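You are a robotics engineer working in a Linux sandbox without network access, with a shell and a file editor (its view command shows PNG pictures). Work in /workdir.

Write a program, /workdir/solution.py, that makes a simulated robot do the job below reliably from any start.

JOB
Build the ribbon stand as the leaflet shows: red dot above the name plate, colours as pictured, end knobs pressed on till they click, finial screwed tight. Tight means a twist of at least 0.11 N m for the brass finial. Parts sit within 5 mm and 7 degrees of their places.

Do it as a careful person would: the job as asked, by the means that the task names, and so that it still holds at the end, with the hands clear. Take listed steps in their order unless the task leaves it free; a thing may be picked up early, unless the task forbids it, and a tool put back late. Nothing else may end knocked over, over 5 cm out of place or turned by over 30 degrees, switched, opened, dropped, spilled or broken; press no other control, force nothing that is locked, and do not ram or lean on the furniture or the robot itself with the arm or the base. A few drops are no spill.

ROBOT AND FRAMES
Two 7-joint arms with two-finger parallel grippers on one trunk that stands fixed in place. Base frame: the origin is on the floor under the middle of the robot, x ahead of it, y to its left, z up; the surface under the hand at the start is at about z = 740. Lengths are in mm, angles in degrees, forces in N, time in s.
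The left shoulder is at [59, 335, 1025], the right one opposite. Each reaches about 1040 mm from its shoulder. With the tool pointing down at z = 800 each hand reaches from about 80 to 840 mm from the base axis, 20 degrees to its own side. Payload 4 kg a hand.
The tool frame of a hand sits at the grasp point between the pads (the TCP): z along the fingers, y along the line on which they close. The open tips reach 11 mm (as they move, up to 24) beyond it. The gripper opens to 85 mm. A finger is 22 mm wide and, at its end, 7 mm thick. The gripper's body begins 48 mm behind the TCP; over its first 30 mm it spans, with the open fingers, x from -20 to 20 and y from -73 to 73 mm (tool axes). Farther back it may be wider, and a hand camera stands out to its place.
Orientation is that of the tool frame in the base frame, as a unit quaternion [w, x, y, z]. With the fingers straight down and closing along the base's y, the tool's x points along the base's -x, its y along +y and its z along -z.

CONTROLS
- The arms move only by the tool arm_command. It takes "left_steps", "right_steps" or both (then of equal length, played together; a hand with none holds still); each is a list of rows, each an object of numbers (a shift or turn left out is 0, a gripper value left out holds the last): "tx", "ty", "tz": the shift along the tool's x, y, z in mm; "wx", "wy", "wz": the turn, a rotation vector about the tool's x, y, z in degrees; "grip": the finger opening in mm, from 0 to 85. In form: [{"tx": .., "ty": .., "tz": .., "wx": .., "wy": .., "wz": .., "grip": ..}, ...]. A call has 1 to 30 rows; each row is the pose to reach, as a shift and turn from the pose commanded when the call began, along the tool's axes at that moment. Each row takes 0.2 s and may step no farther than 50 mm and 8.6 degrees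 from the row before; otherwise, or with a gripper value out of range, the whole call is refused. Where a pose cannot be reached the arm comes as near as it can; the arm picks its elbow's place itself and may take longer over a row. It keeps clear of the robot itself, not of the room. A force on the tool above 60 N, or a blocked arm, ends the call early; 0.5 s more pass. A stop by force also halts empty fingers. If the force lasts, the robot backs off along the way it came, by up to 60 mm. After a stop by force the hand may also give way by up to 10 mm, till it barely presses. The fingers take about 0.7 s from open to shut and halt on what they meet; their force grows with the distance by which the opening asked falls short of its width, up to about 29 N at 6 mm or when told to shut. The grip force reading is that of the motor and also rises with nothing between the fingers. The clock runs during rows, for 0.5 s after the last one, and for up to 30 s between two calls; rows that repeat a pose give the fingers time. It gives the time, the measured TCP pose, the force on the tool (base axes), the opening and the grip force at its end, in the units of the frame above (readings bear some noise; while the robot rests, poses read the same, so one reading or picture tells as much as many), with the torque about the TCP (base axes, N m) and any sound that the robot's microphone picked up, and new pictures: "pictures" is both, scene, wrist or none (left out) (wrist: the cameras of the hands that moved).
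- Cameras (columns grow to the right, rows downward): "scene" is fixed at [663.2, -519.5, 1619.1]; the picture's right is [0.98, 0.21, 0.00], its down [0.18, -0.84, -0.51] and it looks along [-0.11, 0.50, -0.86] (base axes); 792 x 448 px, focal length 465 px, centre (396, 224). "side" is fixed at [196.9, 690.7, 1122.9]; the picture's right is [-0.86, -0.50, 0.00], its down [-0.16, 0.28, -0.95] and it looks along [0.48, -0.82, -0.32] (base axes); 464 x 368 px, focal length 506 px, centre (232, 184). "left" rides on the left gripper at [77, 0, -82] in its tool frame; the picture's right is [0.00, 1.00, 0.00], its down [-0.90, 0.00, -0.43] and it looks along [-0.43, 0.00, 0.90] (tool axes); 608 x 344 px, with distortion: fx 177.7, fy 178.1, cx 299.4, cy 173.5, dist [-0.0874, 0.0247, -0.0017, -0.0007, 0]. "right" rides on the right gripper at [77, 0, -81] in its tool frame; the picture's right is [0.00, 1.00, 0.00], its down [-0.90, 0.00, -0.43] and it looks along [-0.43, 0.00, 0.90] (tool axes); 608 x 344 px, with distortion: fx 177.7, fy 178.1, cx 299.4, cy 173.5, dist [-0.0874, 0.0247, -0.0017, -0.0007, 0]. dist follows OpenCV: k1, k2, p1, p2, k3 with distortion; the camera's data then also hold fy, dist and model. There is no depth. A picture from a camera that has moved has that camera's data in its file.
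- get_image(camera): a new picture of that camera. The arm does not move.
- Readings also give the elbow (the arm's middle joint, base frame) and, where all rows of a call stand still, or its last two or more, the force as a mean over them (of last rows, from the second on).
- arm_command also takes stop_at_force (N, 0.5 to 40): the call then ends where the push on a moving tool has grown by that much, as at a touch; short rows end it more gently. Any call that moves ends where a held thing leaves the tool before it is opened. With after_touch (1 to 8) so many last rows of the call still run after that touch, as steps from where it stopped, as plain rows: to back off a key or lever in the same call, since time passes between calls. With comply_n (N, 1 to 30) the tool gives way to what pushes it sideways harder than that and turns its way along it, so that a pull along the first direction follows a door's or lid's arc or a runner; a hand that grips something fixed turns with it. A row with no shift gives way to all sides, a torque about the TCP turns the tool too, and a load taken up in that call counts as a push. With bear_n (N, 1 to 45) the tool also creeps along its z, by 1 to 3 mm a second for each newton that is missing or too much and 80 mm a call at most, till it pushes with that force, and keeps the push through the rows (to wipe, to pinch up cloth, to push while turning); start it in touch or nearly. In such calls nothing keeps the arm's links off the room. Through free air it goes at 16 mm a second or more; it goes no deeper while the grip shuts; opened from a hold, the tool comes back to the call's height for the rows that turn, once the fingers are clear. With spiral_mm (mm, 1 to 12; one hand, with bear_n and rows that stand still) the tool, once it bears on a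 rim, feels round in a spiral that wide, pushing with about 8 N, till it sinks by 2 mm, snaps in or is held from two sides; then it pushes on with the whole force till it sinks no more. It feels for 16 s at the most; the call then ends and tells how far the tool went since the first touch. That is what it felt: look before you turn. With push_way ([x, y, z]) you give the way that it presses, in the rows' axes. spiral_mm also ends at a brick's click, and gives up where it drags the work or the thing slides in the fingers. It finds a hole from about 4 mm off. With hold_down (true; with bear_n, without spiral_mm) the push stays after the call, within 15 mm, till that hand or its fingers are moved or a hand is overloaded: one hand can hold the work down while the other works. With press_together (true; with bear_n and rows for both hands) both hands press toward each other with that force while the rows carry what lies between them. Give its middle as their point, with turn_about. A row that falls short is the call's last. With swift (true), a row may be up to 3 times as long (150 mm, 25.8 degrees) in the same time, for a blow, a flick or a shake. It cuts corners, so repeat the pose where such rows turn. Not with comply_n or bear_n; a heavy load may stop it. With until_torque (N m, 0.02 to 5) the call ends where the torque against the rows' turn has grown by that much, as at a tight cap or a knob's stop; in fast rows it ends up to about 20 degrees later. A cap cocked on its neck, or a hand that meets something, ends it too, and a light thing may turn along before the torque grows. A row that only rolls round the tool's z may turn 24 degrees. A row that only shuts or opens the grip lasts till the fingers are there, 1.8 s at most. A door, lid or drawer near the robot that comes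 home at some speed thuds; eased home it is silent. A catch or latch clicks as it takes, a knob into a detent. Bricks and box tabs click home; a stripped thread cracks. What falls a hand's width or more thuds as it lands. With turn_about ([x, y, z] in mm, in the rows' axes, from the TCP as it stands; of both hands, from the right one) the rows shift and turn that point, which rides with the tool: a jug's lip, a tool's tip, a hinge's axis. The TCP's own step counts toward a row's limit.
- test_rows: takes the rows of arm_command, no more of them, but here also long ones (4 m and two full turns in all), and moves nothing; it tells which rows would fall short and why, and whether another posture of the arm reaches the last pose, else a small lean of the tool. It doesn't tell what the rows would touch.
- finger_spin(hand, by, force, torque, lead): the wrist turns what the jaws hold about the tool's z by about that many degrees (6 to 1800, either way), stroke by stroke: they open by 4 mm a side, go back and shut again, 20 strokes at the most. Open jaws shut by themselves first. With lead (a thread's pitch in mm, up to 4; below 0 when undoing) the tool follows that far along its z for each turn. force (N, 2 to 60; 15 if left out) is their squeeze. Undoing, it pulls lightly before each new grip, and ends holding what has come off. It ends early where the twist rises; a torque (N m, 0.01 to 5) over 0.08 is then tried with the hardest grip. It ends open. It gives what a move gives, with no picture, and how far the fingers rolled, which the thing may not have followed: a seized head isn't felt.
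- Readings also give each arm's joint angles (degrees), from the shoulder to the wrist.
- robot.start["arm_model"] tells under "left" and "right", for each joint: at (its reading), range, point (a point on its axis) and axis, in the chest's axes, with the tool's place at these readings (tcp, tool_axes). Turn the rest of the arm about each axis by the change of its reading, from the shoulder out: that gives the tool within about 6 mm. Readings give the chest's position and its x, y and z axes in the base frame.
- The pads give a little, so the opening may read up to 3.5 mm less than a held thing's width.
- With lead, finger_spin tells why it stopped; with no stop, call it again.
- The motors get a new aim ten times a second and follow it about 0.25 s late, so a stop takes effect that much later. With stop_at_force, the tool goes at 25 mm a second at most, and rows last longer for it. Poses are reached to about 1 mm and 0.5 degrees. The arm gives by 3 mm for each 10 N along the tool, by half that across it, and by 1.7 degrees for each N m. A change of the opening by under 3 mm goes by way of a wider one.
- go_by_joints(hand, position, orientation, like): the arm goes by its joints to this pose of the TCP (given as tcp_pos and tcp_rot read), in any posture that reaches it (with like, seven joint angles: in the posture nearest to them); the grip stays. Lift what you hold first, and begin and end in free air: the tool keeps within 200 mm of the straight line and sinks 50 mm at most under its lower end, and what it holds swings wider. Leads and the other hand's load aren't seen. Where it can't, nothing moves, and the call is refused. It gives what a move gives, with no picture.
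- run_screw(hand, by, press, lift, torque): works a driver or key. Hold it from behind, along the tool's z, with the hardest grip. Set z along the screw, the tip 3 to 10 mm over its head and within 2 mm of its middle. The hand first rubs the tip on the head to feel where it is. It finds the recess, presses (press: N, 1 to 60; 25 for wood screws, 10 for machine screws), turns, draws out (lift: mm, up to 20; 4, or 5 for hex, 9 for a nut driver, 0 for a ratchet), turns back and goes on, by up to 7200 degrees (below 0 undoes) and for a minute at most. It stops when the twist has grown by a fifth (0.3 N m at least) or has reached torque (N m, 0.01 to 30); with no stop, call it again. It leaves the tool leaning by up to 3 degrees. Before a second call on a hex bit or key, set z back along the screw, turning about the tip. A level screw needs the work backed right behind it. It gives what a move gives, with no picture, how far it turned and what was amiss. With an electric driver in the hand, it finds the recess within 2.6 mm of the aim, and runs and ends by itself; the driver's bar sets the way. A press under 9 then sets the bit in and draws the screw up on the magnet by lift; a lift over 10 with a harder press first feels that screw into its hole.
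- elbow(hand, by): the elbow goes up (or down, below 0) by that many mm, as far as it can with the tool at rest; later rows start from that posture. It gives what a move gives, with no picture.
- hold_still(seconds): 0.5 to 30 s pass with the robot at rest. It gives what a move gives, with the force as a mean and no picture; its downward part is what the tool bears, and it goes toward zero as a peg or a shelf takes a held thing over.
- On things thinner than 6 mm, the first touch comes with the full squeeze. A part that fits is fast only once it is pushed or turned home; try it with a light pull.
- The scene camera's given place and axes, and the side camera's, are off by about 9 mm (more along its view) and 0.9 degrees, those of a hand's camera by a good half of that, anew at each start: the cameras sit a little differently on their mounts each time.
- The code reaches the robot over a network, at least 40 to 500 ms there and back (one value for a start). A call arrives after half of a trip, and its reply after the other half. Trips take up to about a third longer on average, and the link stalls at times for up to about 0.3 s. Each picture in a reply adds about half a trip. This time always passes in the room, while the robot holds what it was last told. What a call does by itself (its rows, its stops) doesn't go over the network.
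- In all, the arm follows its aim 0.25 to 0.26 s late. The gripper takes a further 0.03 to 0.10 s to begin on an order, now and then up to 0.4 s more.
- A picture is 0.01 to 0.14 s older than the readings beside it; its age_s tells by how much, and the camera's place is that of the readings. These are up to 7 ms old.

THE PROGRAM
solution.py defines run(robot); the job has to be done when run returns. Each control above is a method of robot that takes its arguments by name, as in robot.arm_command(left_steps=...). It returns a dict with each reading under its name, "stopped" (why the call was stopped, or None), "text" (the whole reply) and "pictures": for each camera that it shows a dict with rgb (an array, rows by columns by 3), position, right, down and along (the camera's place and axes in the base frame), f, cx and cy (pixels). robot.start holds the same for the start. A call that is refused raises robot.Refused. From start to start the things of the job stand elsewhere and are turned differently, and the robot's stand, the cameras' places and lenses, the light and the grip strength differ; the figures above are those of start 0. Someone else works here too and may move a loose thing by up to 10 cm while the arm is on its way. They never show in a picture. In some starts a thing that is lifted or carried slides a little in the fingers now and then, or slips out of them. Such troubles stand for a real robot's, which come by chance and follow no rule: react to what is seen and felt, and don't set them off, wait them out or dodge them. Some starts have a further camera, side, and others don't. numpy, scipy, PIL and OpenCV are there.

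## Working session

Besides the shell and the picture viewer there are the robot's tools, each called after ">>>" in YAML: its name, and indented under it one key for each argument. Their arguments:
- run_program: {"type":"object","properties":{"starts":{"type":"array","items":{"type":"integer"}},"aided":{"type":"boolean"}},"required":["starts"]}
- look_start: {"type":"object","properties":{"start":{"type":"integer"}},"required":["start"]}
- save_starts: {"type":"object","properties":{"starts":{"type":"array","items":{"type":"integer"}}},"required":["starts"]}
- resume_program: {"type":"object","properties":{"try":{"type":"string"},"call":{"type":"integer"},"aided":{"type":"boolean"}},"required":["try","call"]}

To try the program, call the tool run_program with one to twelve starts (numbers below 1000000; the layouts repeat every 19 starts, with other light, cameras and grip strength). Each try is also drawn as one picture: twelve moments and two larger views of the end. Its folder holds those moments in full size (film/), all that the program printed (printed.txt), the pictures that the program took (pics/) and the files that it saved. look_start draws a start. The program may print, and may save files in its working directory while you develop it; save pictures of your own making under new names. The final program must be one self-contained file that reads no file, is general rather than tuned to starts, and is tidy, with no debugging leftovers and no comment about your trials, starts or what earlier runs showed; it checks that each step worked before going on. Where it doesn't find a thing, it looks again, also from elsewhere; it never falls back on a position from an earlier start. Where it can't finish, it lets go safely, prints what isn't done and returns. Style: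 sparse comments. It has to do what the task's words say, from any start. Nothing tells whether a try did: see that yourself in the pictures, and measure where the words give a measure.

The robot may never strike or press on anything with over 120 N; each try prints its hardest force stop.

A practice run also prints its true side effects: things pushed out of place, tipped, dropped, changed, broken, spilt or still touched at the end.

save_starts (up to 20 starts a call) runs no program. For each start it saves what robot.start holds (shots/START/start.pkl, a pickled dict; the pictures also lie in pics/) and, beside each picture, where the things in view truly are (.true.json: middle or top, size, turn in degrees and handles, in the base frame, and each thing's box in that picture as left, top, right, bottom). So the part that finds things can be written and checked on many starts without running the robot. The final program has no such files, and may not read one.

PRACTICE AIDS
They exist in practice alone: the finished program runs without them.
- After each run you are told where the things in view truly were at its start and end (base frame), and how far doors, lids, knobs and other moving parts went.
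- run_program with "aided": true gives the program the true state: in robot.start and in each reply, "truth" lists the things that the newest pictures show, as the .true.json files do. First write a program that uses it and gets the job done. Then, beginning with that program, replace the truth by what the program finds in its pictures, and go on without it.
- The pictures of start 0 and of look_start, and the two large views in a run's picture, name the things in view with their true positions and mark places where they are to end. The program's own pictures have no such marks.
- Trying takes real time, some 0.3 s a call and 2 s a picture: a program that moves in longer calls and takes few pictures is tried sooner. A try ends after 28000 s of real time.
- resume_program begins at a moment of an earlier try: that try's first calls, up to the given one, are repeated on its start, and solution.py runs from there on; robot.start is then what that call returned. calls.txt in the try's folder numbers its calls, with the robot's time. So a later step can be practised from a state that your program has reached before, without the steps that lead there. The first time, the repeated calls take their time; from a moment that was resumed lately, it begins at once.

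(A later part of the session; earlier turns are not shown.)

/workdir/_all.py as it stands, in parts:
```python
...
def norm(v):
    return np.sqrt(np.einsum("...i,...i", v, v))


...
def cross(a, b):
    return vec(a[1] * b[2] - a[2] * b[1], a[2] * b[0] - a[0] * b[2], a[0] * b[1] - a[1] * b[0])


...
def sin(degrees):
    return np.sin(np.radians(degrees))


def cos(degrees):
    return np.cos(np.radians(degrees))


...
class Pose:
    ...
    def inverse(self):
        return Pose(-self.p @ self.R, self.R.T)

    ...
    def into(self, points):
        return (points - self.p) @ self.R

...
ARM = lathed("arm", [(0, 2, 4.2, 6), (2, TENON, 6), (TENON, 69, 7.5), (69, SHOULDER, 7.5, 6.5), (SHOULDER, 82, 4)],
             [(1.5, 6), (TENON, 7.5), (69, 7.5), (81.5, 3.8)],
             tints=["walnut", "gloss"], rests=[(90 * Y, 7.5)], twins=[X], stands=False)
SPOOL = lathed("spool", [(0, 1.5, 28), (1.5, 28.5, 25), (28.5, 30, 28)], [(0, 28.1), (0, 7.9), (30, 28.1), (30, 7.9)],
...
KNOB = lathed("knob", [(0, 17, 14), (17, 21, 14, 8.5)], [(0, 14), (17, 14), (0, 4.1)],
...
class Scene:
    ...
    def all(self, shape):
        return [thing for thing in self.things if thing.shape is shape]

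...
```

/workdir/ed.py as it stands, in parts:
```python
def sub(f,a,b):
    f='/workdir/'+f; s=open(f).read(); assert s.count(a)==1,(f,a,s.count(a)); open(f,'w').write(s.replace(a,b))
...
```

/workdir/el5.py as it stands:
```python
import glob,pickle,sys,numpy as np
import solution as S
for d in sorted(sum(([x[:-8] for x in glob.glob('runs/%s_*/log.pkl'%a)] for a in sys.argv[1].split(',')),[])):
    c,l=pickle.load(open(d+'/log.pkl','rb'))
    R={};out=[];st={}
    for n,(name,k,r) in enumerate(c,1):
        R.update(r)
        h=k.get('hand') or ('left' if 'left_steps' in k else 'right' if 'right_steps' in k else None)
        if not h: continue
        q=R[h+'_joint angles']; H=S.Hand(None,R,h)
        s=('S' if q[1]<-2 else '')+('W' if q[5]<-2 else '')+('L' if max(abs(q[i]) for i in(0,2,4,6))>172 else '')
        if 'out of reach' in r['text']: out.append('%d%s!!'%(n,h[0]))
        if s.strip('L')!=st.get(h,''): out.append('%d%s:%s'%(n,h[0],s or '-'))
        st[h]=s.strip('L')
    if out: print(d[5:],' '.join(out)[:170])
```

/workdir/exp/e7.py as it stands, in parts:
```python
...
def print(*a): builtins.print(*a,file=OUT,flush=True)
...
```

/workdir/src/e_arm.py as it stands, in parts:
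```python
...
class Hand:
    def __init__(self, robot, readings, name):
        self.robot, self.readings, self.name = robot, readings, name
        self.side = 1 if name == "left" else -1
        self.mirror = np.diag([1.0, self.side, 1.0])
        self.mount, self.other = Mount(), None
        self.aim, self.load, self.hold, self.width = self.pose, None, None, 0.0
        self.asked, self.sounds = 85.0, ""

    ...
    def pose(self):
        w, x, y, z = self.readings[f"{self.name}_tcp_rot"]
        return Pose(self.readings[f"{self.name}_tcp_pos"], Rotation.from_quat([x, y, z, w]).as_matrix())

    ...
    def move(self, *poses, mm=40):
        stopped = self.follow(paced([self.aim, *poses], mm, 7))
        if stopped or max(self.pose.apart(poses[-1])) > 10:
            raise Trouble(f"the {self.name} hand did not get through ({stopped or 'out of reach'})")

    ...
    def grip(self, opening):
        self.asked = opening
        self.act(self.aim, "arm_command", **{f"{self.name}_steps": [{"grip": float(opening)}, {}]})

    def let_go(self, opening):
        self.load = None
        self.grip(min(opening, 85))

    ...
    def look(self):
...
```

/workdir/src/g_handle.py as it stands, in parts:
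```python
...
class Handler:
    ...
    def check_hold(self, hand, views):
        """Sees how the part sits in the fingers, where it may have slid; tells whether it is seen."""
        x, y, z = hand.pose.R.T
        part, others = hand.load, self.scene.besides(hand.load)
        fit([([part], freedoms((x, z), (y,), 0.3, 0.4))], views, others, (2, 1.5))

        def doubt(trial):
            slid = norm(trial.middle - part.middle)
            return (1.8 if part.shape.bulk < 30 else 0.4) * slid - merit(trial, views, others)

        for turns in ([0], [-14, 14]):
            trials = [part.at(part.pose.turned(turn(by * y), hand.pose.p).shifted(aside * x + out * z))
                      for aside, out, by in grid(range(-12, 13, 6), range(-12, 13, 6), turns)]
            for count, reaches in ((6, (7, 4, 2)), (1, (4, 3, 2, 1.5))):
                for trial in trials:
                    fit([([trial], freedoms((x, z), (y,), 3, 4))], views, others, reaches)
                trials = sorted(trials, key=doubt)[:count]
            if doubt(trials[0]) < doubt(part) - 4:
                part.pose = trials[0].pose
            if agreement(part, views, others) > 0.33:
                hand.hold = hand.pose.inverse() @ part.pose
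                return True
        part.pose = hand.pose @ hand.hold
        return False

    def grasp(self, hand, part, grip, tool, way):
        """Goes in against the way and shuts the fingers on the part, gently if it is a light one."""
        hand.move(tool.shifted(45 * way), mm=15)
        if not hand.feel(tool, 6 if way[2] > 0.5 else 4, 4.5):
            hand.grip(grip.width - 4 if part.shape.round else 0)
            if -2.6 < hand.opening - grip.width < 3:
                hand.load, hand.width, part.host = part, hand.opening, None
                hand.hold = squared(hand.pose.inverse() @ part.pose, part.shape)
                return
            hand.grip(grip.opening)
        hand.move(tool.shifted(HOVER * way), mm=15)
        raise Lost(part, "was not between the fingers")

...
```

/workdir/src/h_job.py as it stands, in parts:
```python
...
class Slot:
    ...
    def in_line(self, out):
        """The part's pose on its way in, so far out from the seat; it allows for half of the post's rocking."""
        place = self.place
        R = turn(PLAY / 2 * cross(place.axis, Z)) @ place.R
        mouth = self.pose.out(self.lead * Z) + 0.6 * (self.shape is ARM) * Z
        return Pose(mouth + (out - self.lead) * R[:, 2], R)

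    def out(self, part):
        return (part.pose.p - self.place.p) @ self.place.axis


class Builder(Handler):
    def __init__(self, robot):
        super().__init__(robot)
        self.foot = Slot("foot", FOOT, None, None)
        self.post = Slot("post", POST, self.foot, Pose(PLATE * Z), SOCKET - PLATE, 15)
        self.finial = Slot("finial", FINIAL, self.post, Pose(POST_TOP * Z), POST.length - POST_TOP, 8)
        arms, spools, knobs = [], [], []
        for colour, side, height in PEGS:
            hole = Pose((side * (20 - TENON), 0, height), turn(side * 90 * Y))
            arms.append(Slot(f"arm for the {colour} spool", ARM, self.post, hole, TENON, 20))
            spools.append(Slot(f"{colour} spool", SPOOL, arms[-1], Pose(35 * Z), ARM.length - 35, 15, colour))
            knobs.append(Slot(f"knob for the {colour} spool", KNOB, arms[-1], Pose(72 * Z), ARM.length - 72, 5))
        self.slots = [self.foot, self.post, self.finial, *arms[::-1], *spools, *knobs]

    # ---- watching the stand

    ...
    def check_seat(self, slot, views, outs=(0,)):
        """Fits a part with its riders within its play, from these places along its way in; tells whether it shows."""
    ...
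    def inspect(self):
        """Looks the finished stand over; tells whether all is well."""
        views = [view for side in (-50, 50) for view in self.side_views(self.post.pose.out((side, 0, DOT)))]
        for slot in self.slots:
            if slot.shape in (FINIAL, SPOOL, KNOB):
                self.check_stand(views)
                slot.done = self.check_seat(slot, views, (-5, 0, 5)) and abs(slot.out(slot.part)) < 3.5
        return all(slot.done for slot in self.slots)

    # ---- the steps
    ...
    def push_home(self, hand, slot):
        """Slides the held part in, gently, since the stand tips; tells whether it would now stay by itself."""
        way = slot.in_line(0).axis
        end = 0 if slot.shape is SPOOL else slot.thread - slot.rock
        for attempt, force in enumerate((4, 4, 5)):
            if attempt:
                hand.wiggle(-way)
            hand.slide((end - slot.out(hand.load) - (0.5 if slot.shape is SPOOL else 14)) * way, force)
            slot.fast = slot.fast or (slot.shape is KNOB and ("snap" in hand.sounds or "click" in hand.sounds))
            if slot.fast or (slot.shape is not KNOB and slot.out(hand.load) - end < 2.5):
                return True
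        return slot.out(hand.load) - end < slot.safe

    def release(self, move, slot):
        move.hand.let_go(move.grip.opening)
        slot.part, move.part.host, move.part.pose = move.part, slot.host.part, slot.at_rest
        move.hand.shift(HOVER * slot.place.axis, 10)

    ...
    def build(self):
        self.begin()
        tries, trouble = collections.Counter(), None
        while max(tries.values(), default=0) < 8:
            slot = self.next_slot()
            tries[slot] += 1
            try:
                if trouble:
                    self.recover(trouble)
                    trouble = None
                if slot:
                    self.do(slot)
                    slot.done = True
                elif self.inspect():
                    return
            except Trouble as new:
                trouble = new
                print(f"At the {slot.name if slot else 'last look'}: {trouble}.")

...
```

View /workdir/v/a.png

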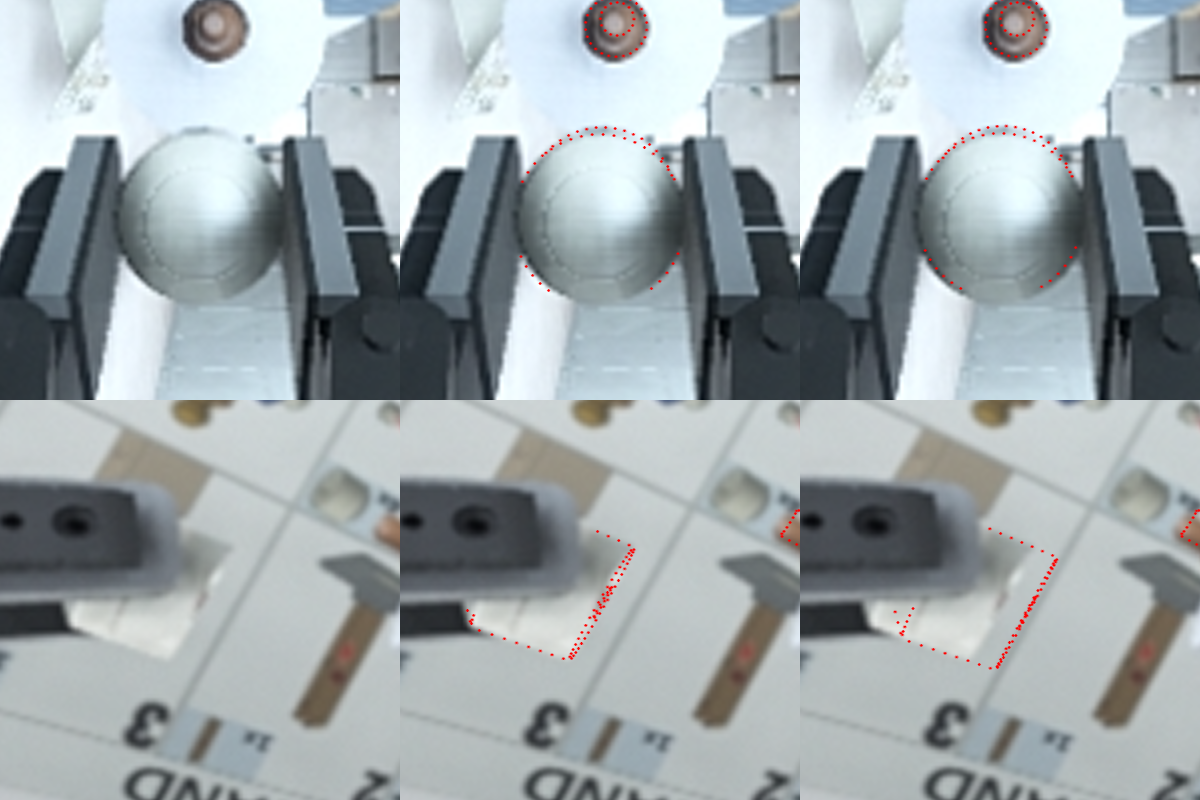

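```bash
cd /workdir && cat > t2.py <<'EOF'
import glob,re,numpy as np
N=0;rem=[];mv=[]
for f in sorted(glob.glob('runs/01[4-9]_*/dev.txt')+glob.glob('runs/02*/dev.txt')):
    slot='';seq=[];hold=''
    for l in open(f):
        if '=====' in l: slot=l
        if 'knob for' not in slot: continue
        m=re.search(r'hold knob agree (\S+) moved (\S+)',l)
        if m: hold=m[1]+' mv'+m[2]; mv.append(float(m[2]))
        if 'feel<slide<push_home' in l:
            o=np.linalg.norm([float(x) for x in re.search(r'off \[(.*?)\]',l)[1].split()])
            seq.append('%.1f%s'%(o-14,'*' if 'snap' in l else ''))
        elif 'wiggle<push_home' in l and 'snap' in l: seq.append('w*')
        elif ('let_go<release' in l or 'slide<offer' in l) and seq:
            N+=1
            if len(seq)>1 or '*' not in seq[0] or mv[-1]>2.5: print(f[5:-8],l.split()[0],slot.split()[-2],hold,seq,'rel' if 'release' in l else 'back','THUD' if 'thud' in l else '')
            else: rem.append(float(seq[0][:-1]))
            seq=[]
print(N,np.percentile(rem,[0,1,10,50,90,99,100]),np.percentile(mv,[50,90,95,99]))
EOF
python3 t2.py
```

```text
016_start1 542 red 0.62/106 mv0.2 ['3.4', 'w*', '-4.9'] rel 
016_start1 622 gold 0.63/88 mv0.1 ['3.6', 'w*', '-5.2'] rel 
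016_start12 480 gold 0.63/104 mv0.2 ['4.3', 'w*', '-5.4'] rel 
016_start12 534 blue 0.67/111 mv1.6 ['3.1', 'w*', '-6.2'] rel 
016_start12 574 pink 0.68/130 mv0.1 ['5.5', 'w*', '-6.0'] rel 
016_start16 326 red 0.68/105 mv2.3 ['2.9', 'w*', '-5.0'] rel 
016_start3 430 red 0.59/112 mv0.3 ['4.2', 'w*', '-4.5'] rel 
016_start3 455 gold 0.57/94 mv1.2 ['2.7', 'w*', '-6.5'] rel 
016_start3 480 blue 0.50/107 mv0.2 ['3.6', 'w*', '-5.6'] rel 
017_start10 421 gold 0.67/91 mv0.2 ['3.6', 'w*', '-4.5'] rel 
017_start10 447 blue 0.56/110 mv0.2 ['3.2', 'w*', '-5.9'] rel 
017_start10 472 pink 0.62/94 mv0.3 ['3.2', 'w*', '-6.4'] rel 
017_start11 349 red 0.60/96 mv0.3 ['3.2', 'w*', '-5.0'] rel 
017_start11 374 gold 0.77/115 mv1.3 ['2.4', 'w*', '-5.9'] rel 
017_start11 399 blue 0.61/102 mv0.1 ['3.4', 'w*', '-5.8'] rel 
017_start11 426 pink 0.82/112 mv1.5 ['4.1', '0.4', 'w*', '-6.7'] rel 
017_start16 319 red 0.70/103 mv1.3 ['2.3', 'w*', '-5.1'] rel 
017_start16 448 blue 0.61/95 mv0.1 ['4.4', '1.7', 'w*', '-6.7'] rel 
017_start17 361 red 0.55/114 mv0.2 ['1.7', 'w*', '-4.5'] rel 
017_start17 387 gold 0.72/100 mv0.4 ['3.6', 'w*', '-5.6'] rel 
017_start18 332 gold 0.60/107 mv1.2 ['1.3', 'w*', '-6.4'] rel 
017_start18 464 pink 0.69/118 mv0.1 ['6.0', '1.1', 'w*', '-7.5'] rel 
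017_start4 371 red 0.47/67 mv5.9 ['13.5', '13.0', '12.6'] back 
017_start4 383 red 0.53/67 mv0.1 ['13.2', '12.9', '12.6'] back 
017_start4 395 red 0.47/67 mv0.0 ['13.8', '13.3', '12.8'] back 
017_start4 440 red 0.57/114 mv1.1 ['14.1', '6.4', '-4.8*'] rel 
017_start4 464 gold 0.60/92 mv0.2 ['3.3', 'w*', '-5.2'] rel 
017_start4 488 blue 0.54/112 mv1.4 ['4.7', 'w*', '-5.4'] rel 
017_start4 512 pink 0.39/98 mv0.0 ['3.5', 'w*', '-6.5'] rel 
017_start7 380 red 0.65/106 mv1.0 ['1.4', 'w*', '-5.1'] rel 
017_start7 454 blue 0.64/113 mv0.7 ['2.9', 'w*', '-6.2'] rel 
017_start7 496 pink 0.63/83 mv0.2 ['-3.6', 'w*', '-7.0'] rel 
019_start100 343 red 0.50/106 mv0.1 ['8.5', 'w*', '1.5'] rel 
019_start100 369 gold 0.65/109 mv0.4 ['9.8', 'w*', '0.9'] rel 
019_start100 419 blue 0.57/105 mv0.1 ['9.3', 'w*', '0.4'] rel 
019_start100 445 pink 0.43/111 mv0.3 ['9.5', 'w*', '-0.5'] rel 
019_start111 287 red 0.60/121 mv0.8 ['8.5', 'w*', '0.3'] rel 
019_start112 369 pink 0.65/112 mv1.1 ['8.5', 'w*', '-1.2'] rel 
019_start113 401 blue 0.50/114 mv1.3 ['8.4', 'w*', '-0.2'] rel 
019_start113 425 pink 0.68/105 mv0.7 ['8.0', 'w*', '-0.8'] rel 
019_start114 296 red 0.58/106 mv1.0 ['6.0', 'w*', '0.1'] rel 
019_start114 366 pink 0.44/109 mv0.1 ['8.3', 'w*', '0.0'] rel 
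019_start115 583 pink 0.73/92 mv1.0 ['9.8', 'w*', '-0.2'] rel 
019_start116 311 gold 0.74/103 mv1.6 ['7.7', 'w*', '-0.8'] rel 
019_start116 358 pink 0.78/102 mv1.3 ['7.4', 'w*', '-1.7'] rel 
019_start117 393 pink 0.68/105 mv0.3 ['9.4', 'w*', '-0.4'] rel 
019_start118 375 gold 0.65/106 mv1.1 ['9.2', 'w*', '0.6'] rel 
019_start118 399 blue 0.70/124 mv0.5 ['11.2', 'w*', '0.6'] rel 
019_start118 425 pink 0.63/108 mv1.3 ['8.4', 'w*', '-1.2'] rel 
019_start119 331 gold 0.53/119 mv0.7 ['9.4', 'w*', '0.8'] rel 
019_start119 355 blue 0.61/102 mv0.0 ['8.5', 'w*', '0.3'] rel 
019_start119 408 pink 0.61/112 mv0.3 ['8.9', 'w*', '-0.1'] rel 
020_start100 384 gold 0.57/112 mv1.1 ['8.5', 'w*', '0.8'] rel 
020_start100 410 blue 0.55/103 mv0.5 ['10.1', 'w*', '0.9'] rel 
020_start100 440 pink 0.68/108 mv1.0 ['10.0', '8.5', '8.3'] back 
020_start100 453 pink 0.57/108 mv0.1 ['9.7', '7.1', 'w*', '-1.7'] rel 
020_start115 382 red 0.58/105 mv0.4 ['9.3', 'w*', '1.1'] rel 
020_start115 411 gold 0.59/106 mv0.2 ['8.6', 'w*', '0.3'] rel 
020_start115 439 blue 0.73/112 mv0.9 ['9.6', 'w*', '0.2'] rel 
020_start115 501 pink 0.75/102 mv0.8 ['10.1', '7.8', 'w*', '-0.8'] rel 
020_start117 369 red 0.69/106 mv1.3 ['7.3', 'w*', '0.3'] rel 
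020_start117 396 gold 0.53/102 mv0.3 ['10.4', 'w*', '1.2'] rel 
020_start117 449 pink 0.72/103 mv0.4 ['9.0', 'w*', '-0.5'] rel 
020_start12 372 red 0.73/120 mv6.5 ['2.6', 'w*', '-4.9'] rel 
020_start12 400 gold 0.35/99 mv0.2 ['8.9', 'w*', '0.2'] rel 
020_start12 455 pink 0.62/107 mv1.1 ['8.7', 'w*', '-0.8'] rel 
020_start121 345 red 0.67/105 mv1.5 ['6.7', 'w*', '-0.5'] rel 
020_start121 423 pink 0.45/107 mv0.8 ['2.0', 'w*', '-1.6'] rel 
020_start125 467 pink 0.73/105 mv0.8 ['9.2', 'w*', '-1.4'] rel 
020_start127 397 blue 0.52/117 mv0.5 ['9.5', 'w*', '1.1'] rel 
020_start127 423 pink 0.52/110 mv0.3 ['8.0', 'w*', '0.4'] rel 
020_start128 360 red 0.55/104 mv0.1 ['8.3', 'w*', '1.5'] rel 
020_start128 391 gold 0.73/101 mv0.2 ['8.5', 'w*', '-0.1'] rel 
020_start128 423 blue 0.36/96 mv0.1 ['12.2', '8.9', 'w*', '-0.1'] rel 
020_start128 436 blue 0.36/96 mv0.1 ['6.8'] rel 
020_start128 474 pink 0.64/103 mv0.1 ['10.8', '6.9', 'w*', '-0.9'] rel 
020_start130 453 gold 0.47/103 mv0.4 ['8.9', 'w*', '0.3'] rel 
020_start130 481 blue 0.59/124 mv0.1 ['10.3', 'w*', '0.4'] rel 
020_start133 393 red 0.69/112 mv0.4 ['9.2', 'w*', '1.2'] rel 
020_start133 444 blue 0.63/112 mv0.2 ['9.8', 'w*', '0.2'] rel 
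020_start133 471 pink 0.55/88 mv0.5 ['9.5', 'w*', '0.2'] rel 
020_start135 368 gold 0.61/108 mv0.7 ['9.8', 'w*', '0.7'] rel 
020_start135 395 blue 0.50/108 mv0.1 ['10.3', 'w*', '0.0'] rel 
020_start135 426 pink 0.66/103 mv0.8 ['9.0', '6.8', 'w*', '-1.9'] rel 
020_start137 360 gold 0.54/104 mv0.3 ['9.7', 'w*', '1.8'] rel 
020_start137 386 blue 0.69/99 mv0.9 ['7.7', 'w*', '-0.5'] rel 
022_start120 513 pink 0.71/102 mv0.6 ['8.7', 'w*', '-0.3'] rel 
022_start122 496 pink 0.65/104 mv0.2 ['10.2', 'w*', '0.0'] rel 
022_start123 415 gold 0.55/112 mv0.1 ['8.6', 'w*', '0.5'] rel 
022_start123 476 pink 0.67/101 mv0.1 ['10.2', 'w*', '0.5'] rel 
022_start124 412 gold 0.61/111 mv0.5 ['8.9', 'w*', '0.9'] rel 
022_start124 442 blue 0.56/115 mv0.1 ['9.4', 'w*', '-0.2'] rel 
022_start124 472 pink 0.74/119 mv7.6 ['2.4', 'w*', '-7.6'] rel 
022_start128 376 red 0.56/101 mv1.4 ['9.0', 'w*', '1.8'] rel 
022_start128 408 gold 0.67/100 mv0.1 ['8.3', 'w*', '-0.3'] rel 
022_start128 440 blue 0.38/105 mv0.1 ['10.5', '0.7'] rel 
022_start128 454 blue 0.38/105 mv0.1 ['8.0'] rel 
022_start128 487 pink 0.57/100 mv0.4 ['7.9', 'w*', '0.9'] rel 
022_start129 383 red 0.51/112 mv0.4 ['11.7', '10.9', '10.2'] back 
022_start129 422 gold 0.64/109 mv0.0 ['10.0', 'w*', '0.8'] rel 
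022_start129 452 blue 0.67/103 mv3.6 ['9.2', 'w*', '-0.1'] rel 
022_start129 484 pink 0.50/108 mv0.1 ['4.2', 'w*', '0.1'] rel 
022_start131 407 gold 0.63/109 mv1.2 ['8.8', 'w*', '1.5'] rel 
022_start131 471 blue 0.51/108 mv0.1 ['9.6', 'w*', '-0.2'] rel 
022_start131 501 pink 0.68/114 mv1.3 ['7.6', 'w*', '-1.0'] rel 
022_start132 480 gold 0.34/110 mv2.2 ['7.4', 'w*', '-0.7'] rel 
022_start132 540 pink 0.45/109 mv0.2 ['9.7', 'w*', '-0.1'] rel 
022_start138 405 red 0.47/107 mv1.2 ['9.5', 'w*', '1.3'] rel 
022_start138 467 blue 0.53/102 mv0.1 ['10.4', '7.6', 'w*', '-0.4'] rel 
022_start138 498 pink 0.46/110 mv0.3 ['4.0', 'w*', '-0.2'] rel 
022_start140 418 red 0.70/111 mv0.5 ['8.3', 'w*', '1.1'] rel 
022_start140 446 gold 0.71/121 mv6.0 ['-3.1*'] rel 
022_start140 478 blue 0.73/118 mv1.0 ['8.7', 'w*', '-1.5'] rel 
022_start140 511 pink 0.72/126 mv5.0 ['4.6', '3.4', '4.1'] rel THUD
022_start145 433 gold 0.60/110 mv3.8 ['-1.0', '-2.9', '-3.5'] rel 
022_start145 447 gold 0.60/110 mv3.8 ['3.7*'] rel 
022_start145 569 blue 0.51/100 mv0.3 ['10.7', 'w*', '1.2'] rel 
022_start145 603 pink 0.72/90 mv3.2 ['9.7', '9.0', '8.2'] back 
022_start145 613 pink 0.64/92 mv1.0 ['8.3', 'w*', '-2.1'] rel 
191 [-6.    -5.574 -4.     1.7    3.19   4.458  4.6  ] [0.4  1.4  2.57 6.5 ]
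```

```bash
cd /workdir; grep -n -B1 -A6 "^KNOB\|^ARM" src/b_shapes.py | cut -c1-140 | head -30
```

```text
45-                                                     [(210, 0, 0), (210, 0, 200)])], 265, 232, ["paper"])
46:ARM = lathed("arm", [(0, 2, 4.2, 6), (2, TENON, 6), (TENON, 69, 7.5), (69, SHOULDER, 7.5, 6.5), (SHOULDER, 82, 4)],
47-             [(1.5, 6), (TENON, 7.5), (69, 7.5), (81.5, 3.8)],
48-             tints=["walnut", "gloss"], rests=[(90 * Y, 7.5)], twins=[X], stands=False)
49-SPOOL = lathed("spool", [(0, 1.5, 28), (1.5, 28.5, 25), (28.5, 30, 28)], [(0, 28.1), (0, 7.9), (30, 28.1), (30, 7.9)],
50-               tints=["white", "red", "gold", "blue", "pink"], rests=[(90 * Y, 28)], leans=[(19 * Y, 23), (45 * Y, 30)])
51:KNOB = lathed("knob", [(0, 17, 14), (17, 21, 14, 8.5)], [(0, 14), (17, 14), (0, 4.1)],
52-              tints=["white"], rests=[(90 * Y, 14), (180 * Y, 10.5)], twins=[X], leans=[(40 * Y, 16)])
53-FINIAL = lathed("finial", [(0, 11, 9), (11, 15, 9, 14.5), (15, 25, 14.5), (25, 32, 14.5, 9), (32, 36, 9, 1)],
54-                [(0, 9), (15, 14.5), (25, 14.5)], tints=["brass"],
55-                rests=[(sign * tilt * Y, height) for tilt, height in ((76, 14.5), (131, 17)) for sign in (1, -1)],
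56-                leans=[(98 * Y, 15)])
57-
```

```bash
cd /workdir && cat > t2.py <<'EOF'
import glob,re,numpy as np,pickle
np.set_printoptions(precision=1,suppress=True,linewidth=200)
rows=[]
for f in sorted(glob.glob('runs/01[679]_*/dev.txt')):
    c,L=pickle.load(open(f[:-7]+'log.pkl','rb'))
    slot='';first=False
    for l in open(f):
        if '=====' in l: slot=l
        if 'knob for' not in slot: continue
        if 'feel<offer' in l:
            n=int(l.split()[0]); h='left' if l.split()[2]=='l' else 'right'
            def geo(r):
                T=r['truth']; p=np.array(r[h+'_tcp_pos'])
                K=min([t for t in T if 'knob' in t['name']],key=lambda t:np.linalg.norm(p-t['centre'])); k=np.array(K['centre'])
                A=min([t for t in T if 'spool arm' in t['name']],key=lambda t:np.linalg.norm(k-t['centre']))
                F=[t for t in T if 'foot' in t['name']][0]; y=np.radians(F['yaw']); u=np.array([np.cos(y),np.sin(y),0]); d=k-A['centre']
                u*=np.sign(u@d); v=np.cross([0,0,1],u); v*=np.sign(v[0])
                return [d@u,d@v,d[2],K['tilt'],A['tilt']],np.array([u,v,[0,0,1]])@r[h+'_contact_force']
            try: g,f0=geo(c[n-1][2]); g2,f2=geo(c[n][2])
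            except Exception as e: continue
            rows.append([('snap' in c[n][2]['text']),['red','gold','blue','pink'].index(slot.split()[-2]),*g,*g2,*(f2-f0)])
rows=np.array(rows,float)
for ok in (1,0):
    for k in range(4):
        R=rows[(rows[:,0]==ok)&(rows[:,1]==k)]; print(ok,k,len(R),np.mean(R[:,2:],0),np.std(R[:,3:5],0))
EOF
python3 t2.py
```

```text
1 0 7 [56.1 -0.4 -1.6 89.3 92.  42.  -0.1 -1.  90.6 91.7  0.7 -0.5  0.1] [0.7 0.7]
1 1 6 [56.9 -0.  -1.5 89.8 92.  41.7  0.2 -0.5 89.8 91.2  1.4  0.2  1.2] [0.8 0.5]
1 2 6 [56.4 -0.3 -1.2 89.3 92.  41.4 -0.2 -0.5 90.5 91.   1.2 -0.3  1.2] [1.1 0.4]
1 3 1 [56.4 -0.1 -1.  89.  92.  41.3  0.  -1.  89.  90.   0.3 -0.6  2.5] [0. 0.]
0 0 3 [56.4 -0.  -2.3 89.3 92.  47.8 -0.3 -1.3 89.3 92.  -0.4 -0.  -0.2] [0.9 0.5]
0 1 4 [57.3  0.3 -1.8 89.5 92.  49.3  0.2 -1.8 89.5 91.   1.2  0.3  0.5] [0.8 0.4]
0 2 4 [55.5  0.5 -2.  89.2 92.  49.   0.5 -1.2 89.2 91.2  0.4 -0.4  1.4] [0.5 0. ]
0 3 9 [56.6 -0.1 -2.  89.9 92.  49.2 -0.2 -1.2 89.9 90.9  1.1 -0.1  0.9] [1.1 0.5]
```

```bash
cd /workdir && cp -r src exp/src022
python3 - <<'EOF'
from ed import sub
f='src/h_job.py'
sub(f,'''        mouth = self.pose.out(self.lead * Z) + 0.6 * (self.shape is ARM) * Z
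''','''        mouth = self.pose.out(self.lead * Z) + {ARM: 0.6, KNOB: 1.0}.get(self.shape, 0) * Z
''')
sub(f,'''        """Looks the finished stand over; tells whether all is well."""
''','''        """Looks the finished stand over and marks what needs a closer look."""
''')
sub(f,'''                slot.done = self.check_seat(slot, views, (-5, 0, 5)) and abs(slot.out(slot.part)) < 3.5
        return all(slot.done for slot in self.slots)
''','''                seen = self.check_seat(slot, views, range(-5 * (slot.shape is SPOOL), 6, 5))
                slot.done = seen and abs(slot.out(slot.part)) < 3.5
        self.inspected = True
''')
sub(f,'''        self.slots = [self.foot, self.post, self.finial, *arms[::-1], *spools, *knobs]
''','''        self.slots = [self.foot, self.post, self.finial, *arms[::-1], *spools, *knobs]
        self.inspected = False
''')
sub(f,'''        move.hand.let_go(move.grip.opening)
        slot.part,''','''        self.inspected = False
        move.hand.let_go(move.grip.opening)
        slot.part,''')
sub(f,'''                elif self.inspect():
                    return
''','''                elif self.inspected:
                    return
                else:
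                    self.inspect()
''')
sub(f,'''        return slot.out(hand.load) - end < slot.safe
''','''        return slot.out(hand.load) - end < slot.safe - abs(hand.slid)
''')
f='src/g_handle.py'
sub(f,'''                hand.hold = hand.pose.inverse() @ part.pose
                return True
''','''                hand.slid += (hand.pose @ hand.hold).into(part.pose.p)[2]
                hand.hold = hand.pose.inverse() @ part.pose
                return True
''')
sub(f,'hand.load, hand.width, part.host = part, hand.opening, None','hand.load, hand.width, hand.slid, part.host = part, hand.opening, 0.0, None')
sub('src/e_arm.py','''        self.asked, self.sounds = 85.0, ""''','''        self.asked, self.slid, self.sounds = 85.0, 0.0, ""''')
EOF
sh build.sh dev && (timeout 280 python3 mock.py 0 1 | cut -c1-90 & timeout 280 python3 mock.py 0 8 | cut -c1-90; wait)
```

```text
2019 solution.py
1 OK cpu 10 sim 924 calls 358 pics 89 Lfo0 v(518,65,90) Lpo0 Rfi0 Lar0 Rar0 Lar1 Rar0 Rsp0
8 OK cpu 14 sim 963 calls 375 pics 86 Rpo0 Rfi0 Lar0 Rar1 Lar0 Rar1 Rsp1 Lsp0 Rsp1 Lsp0 Rk
```

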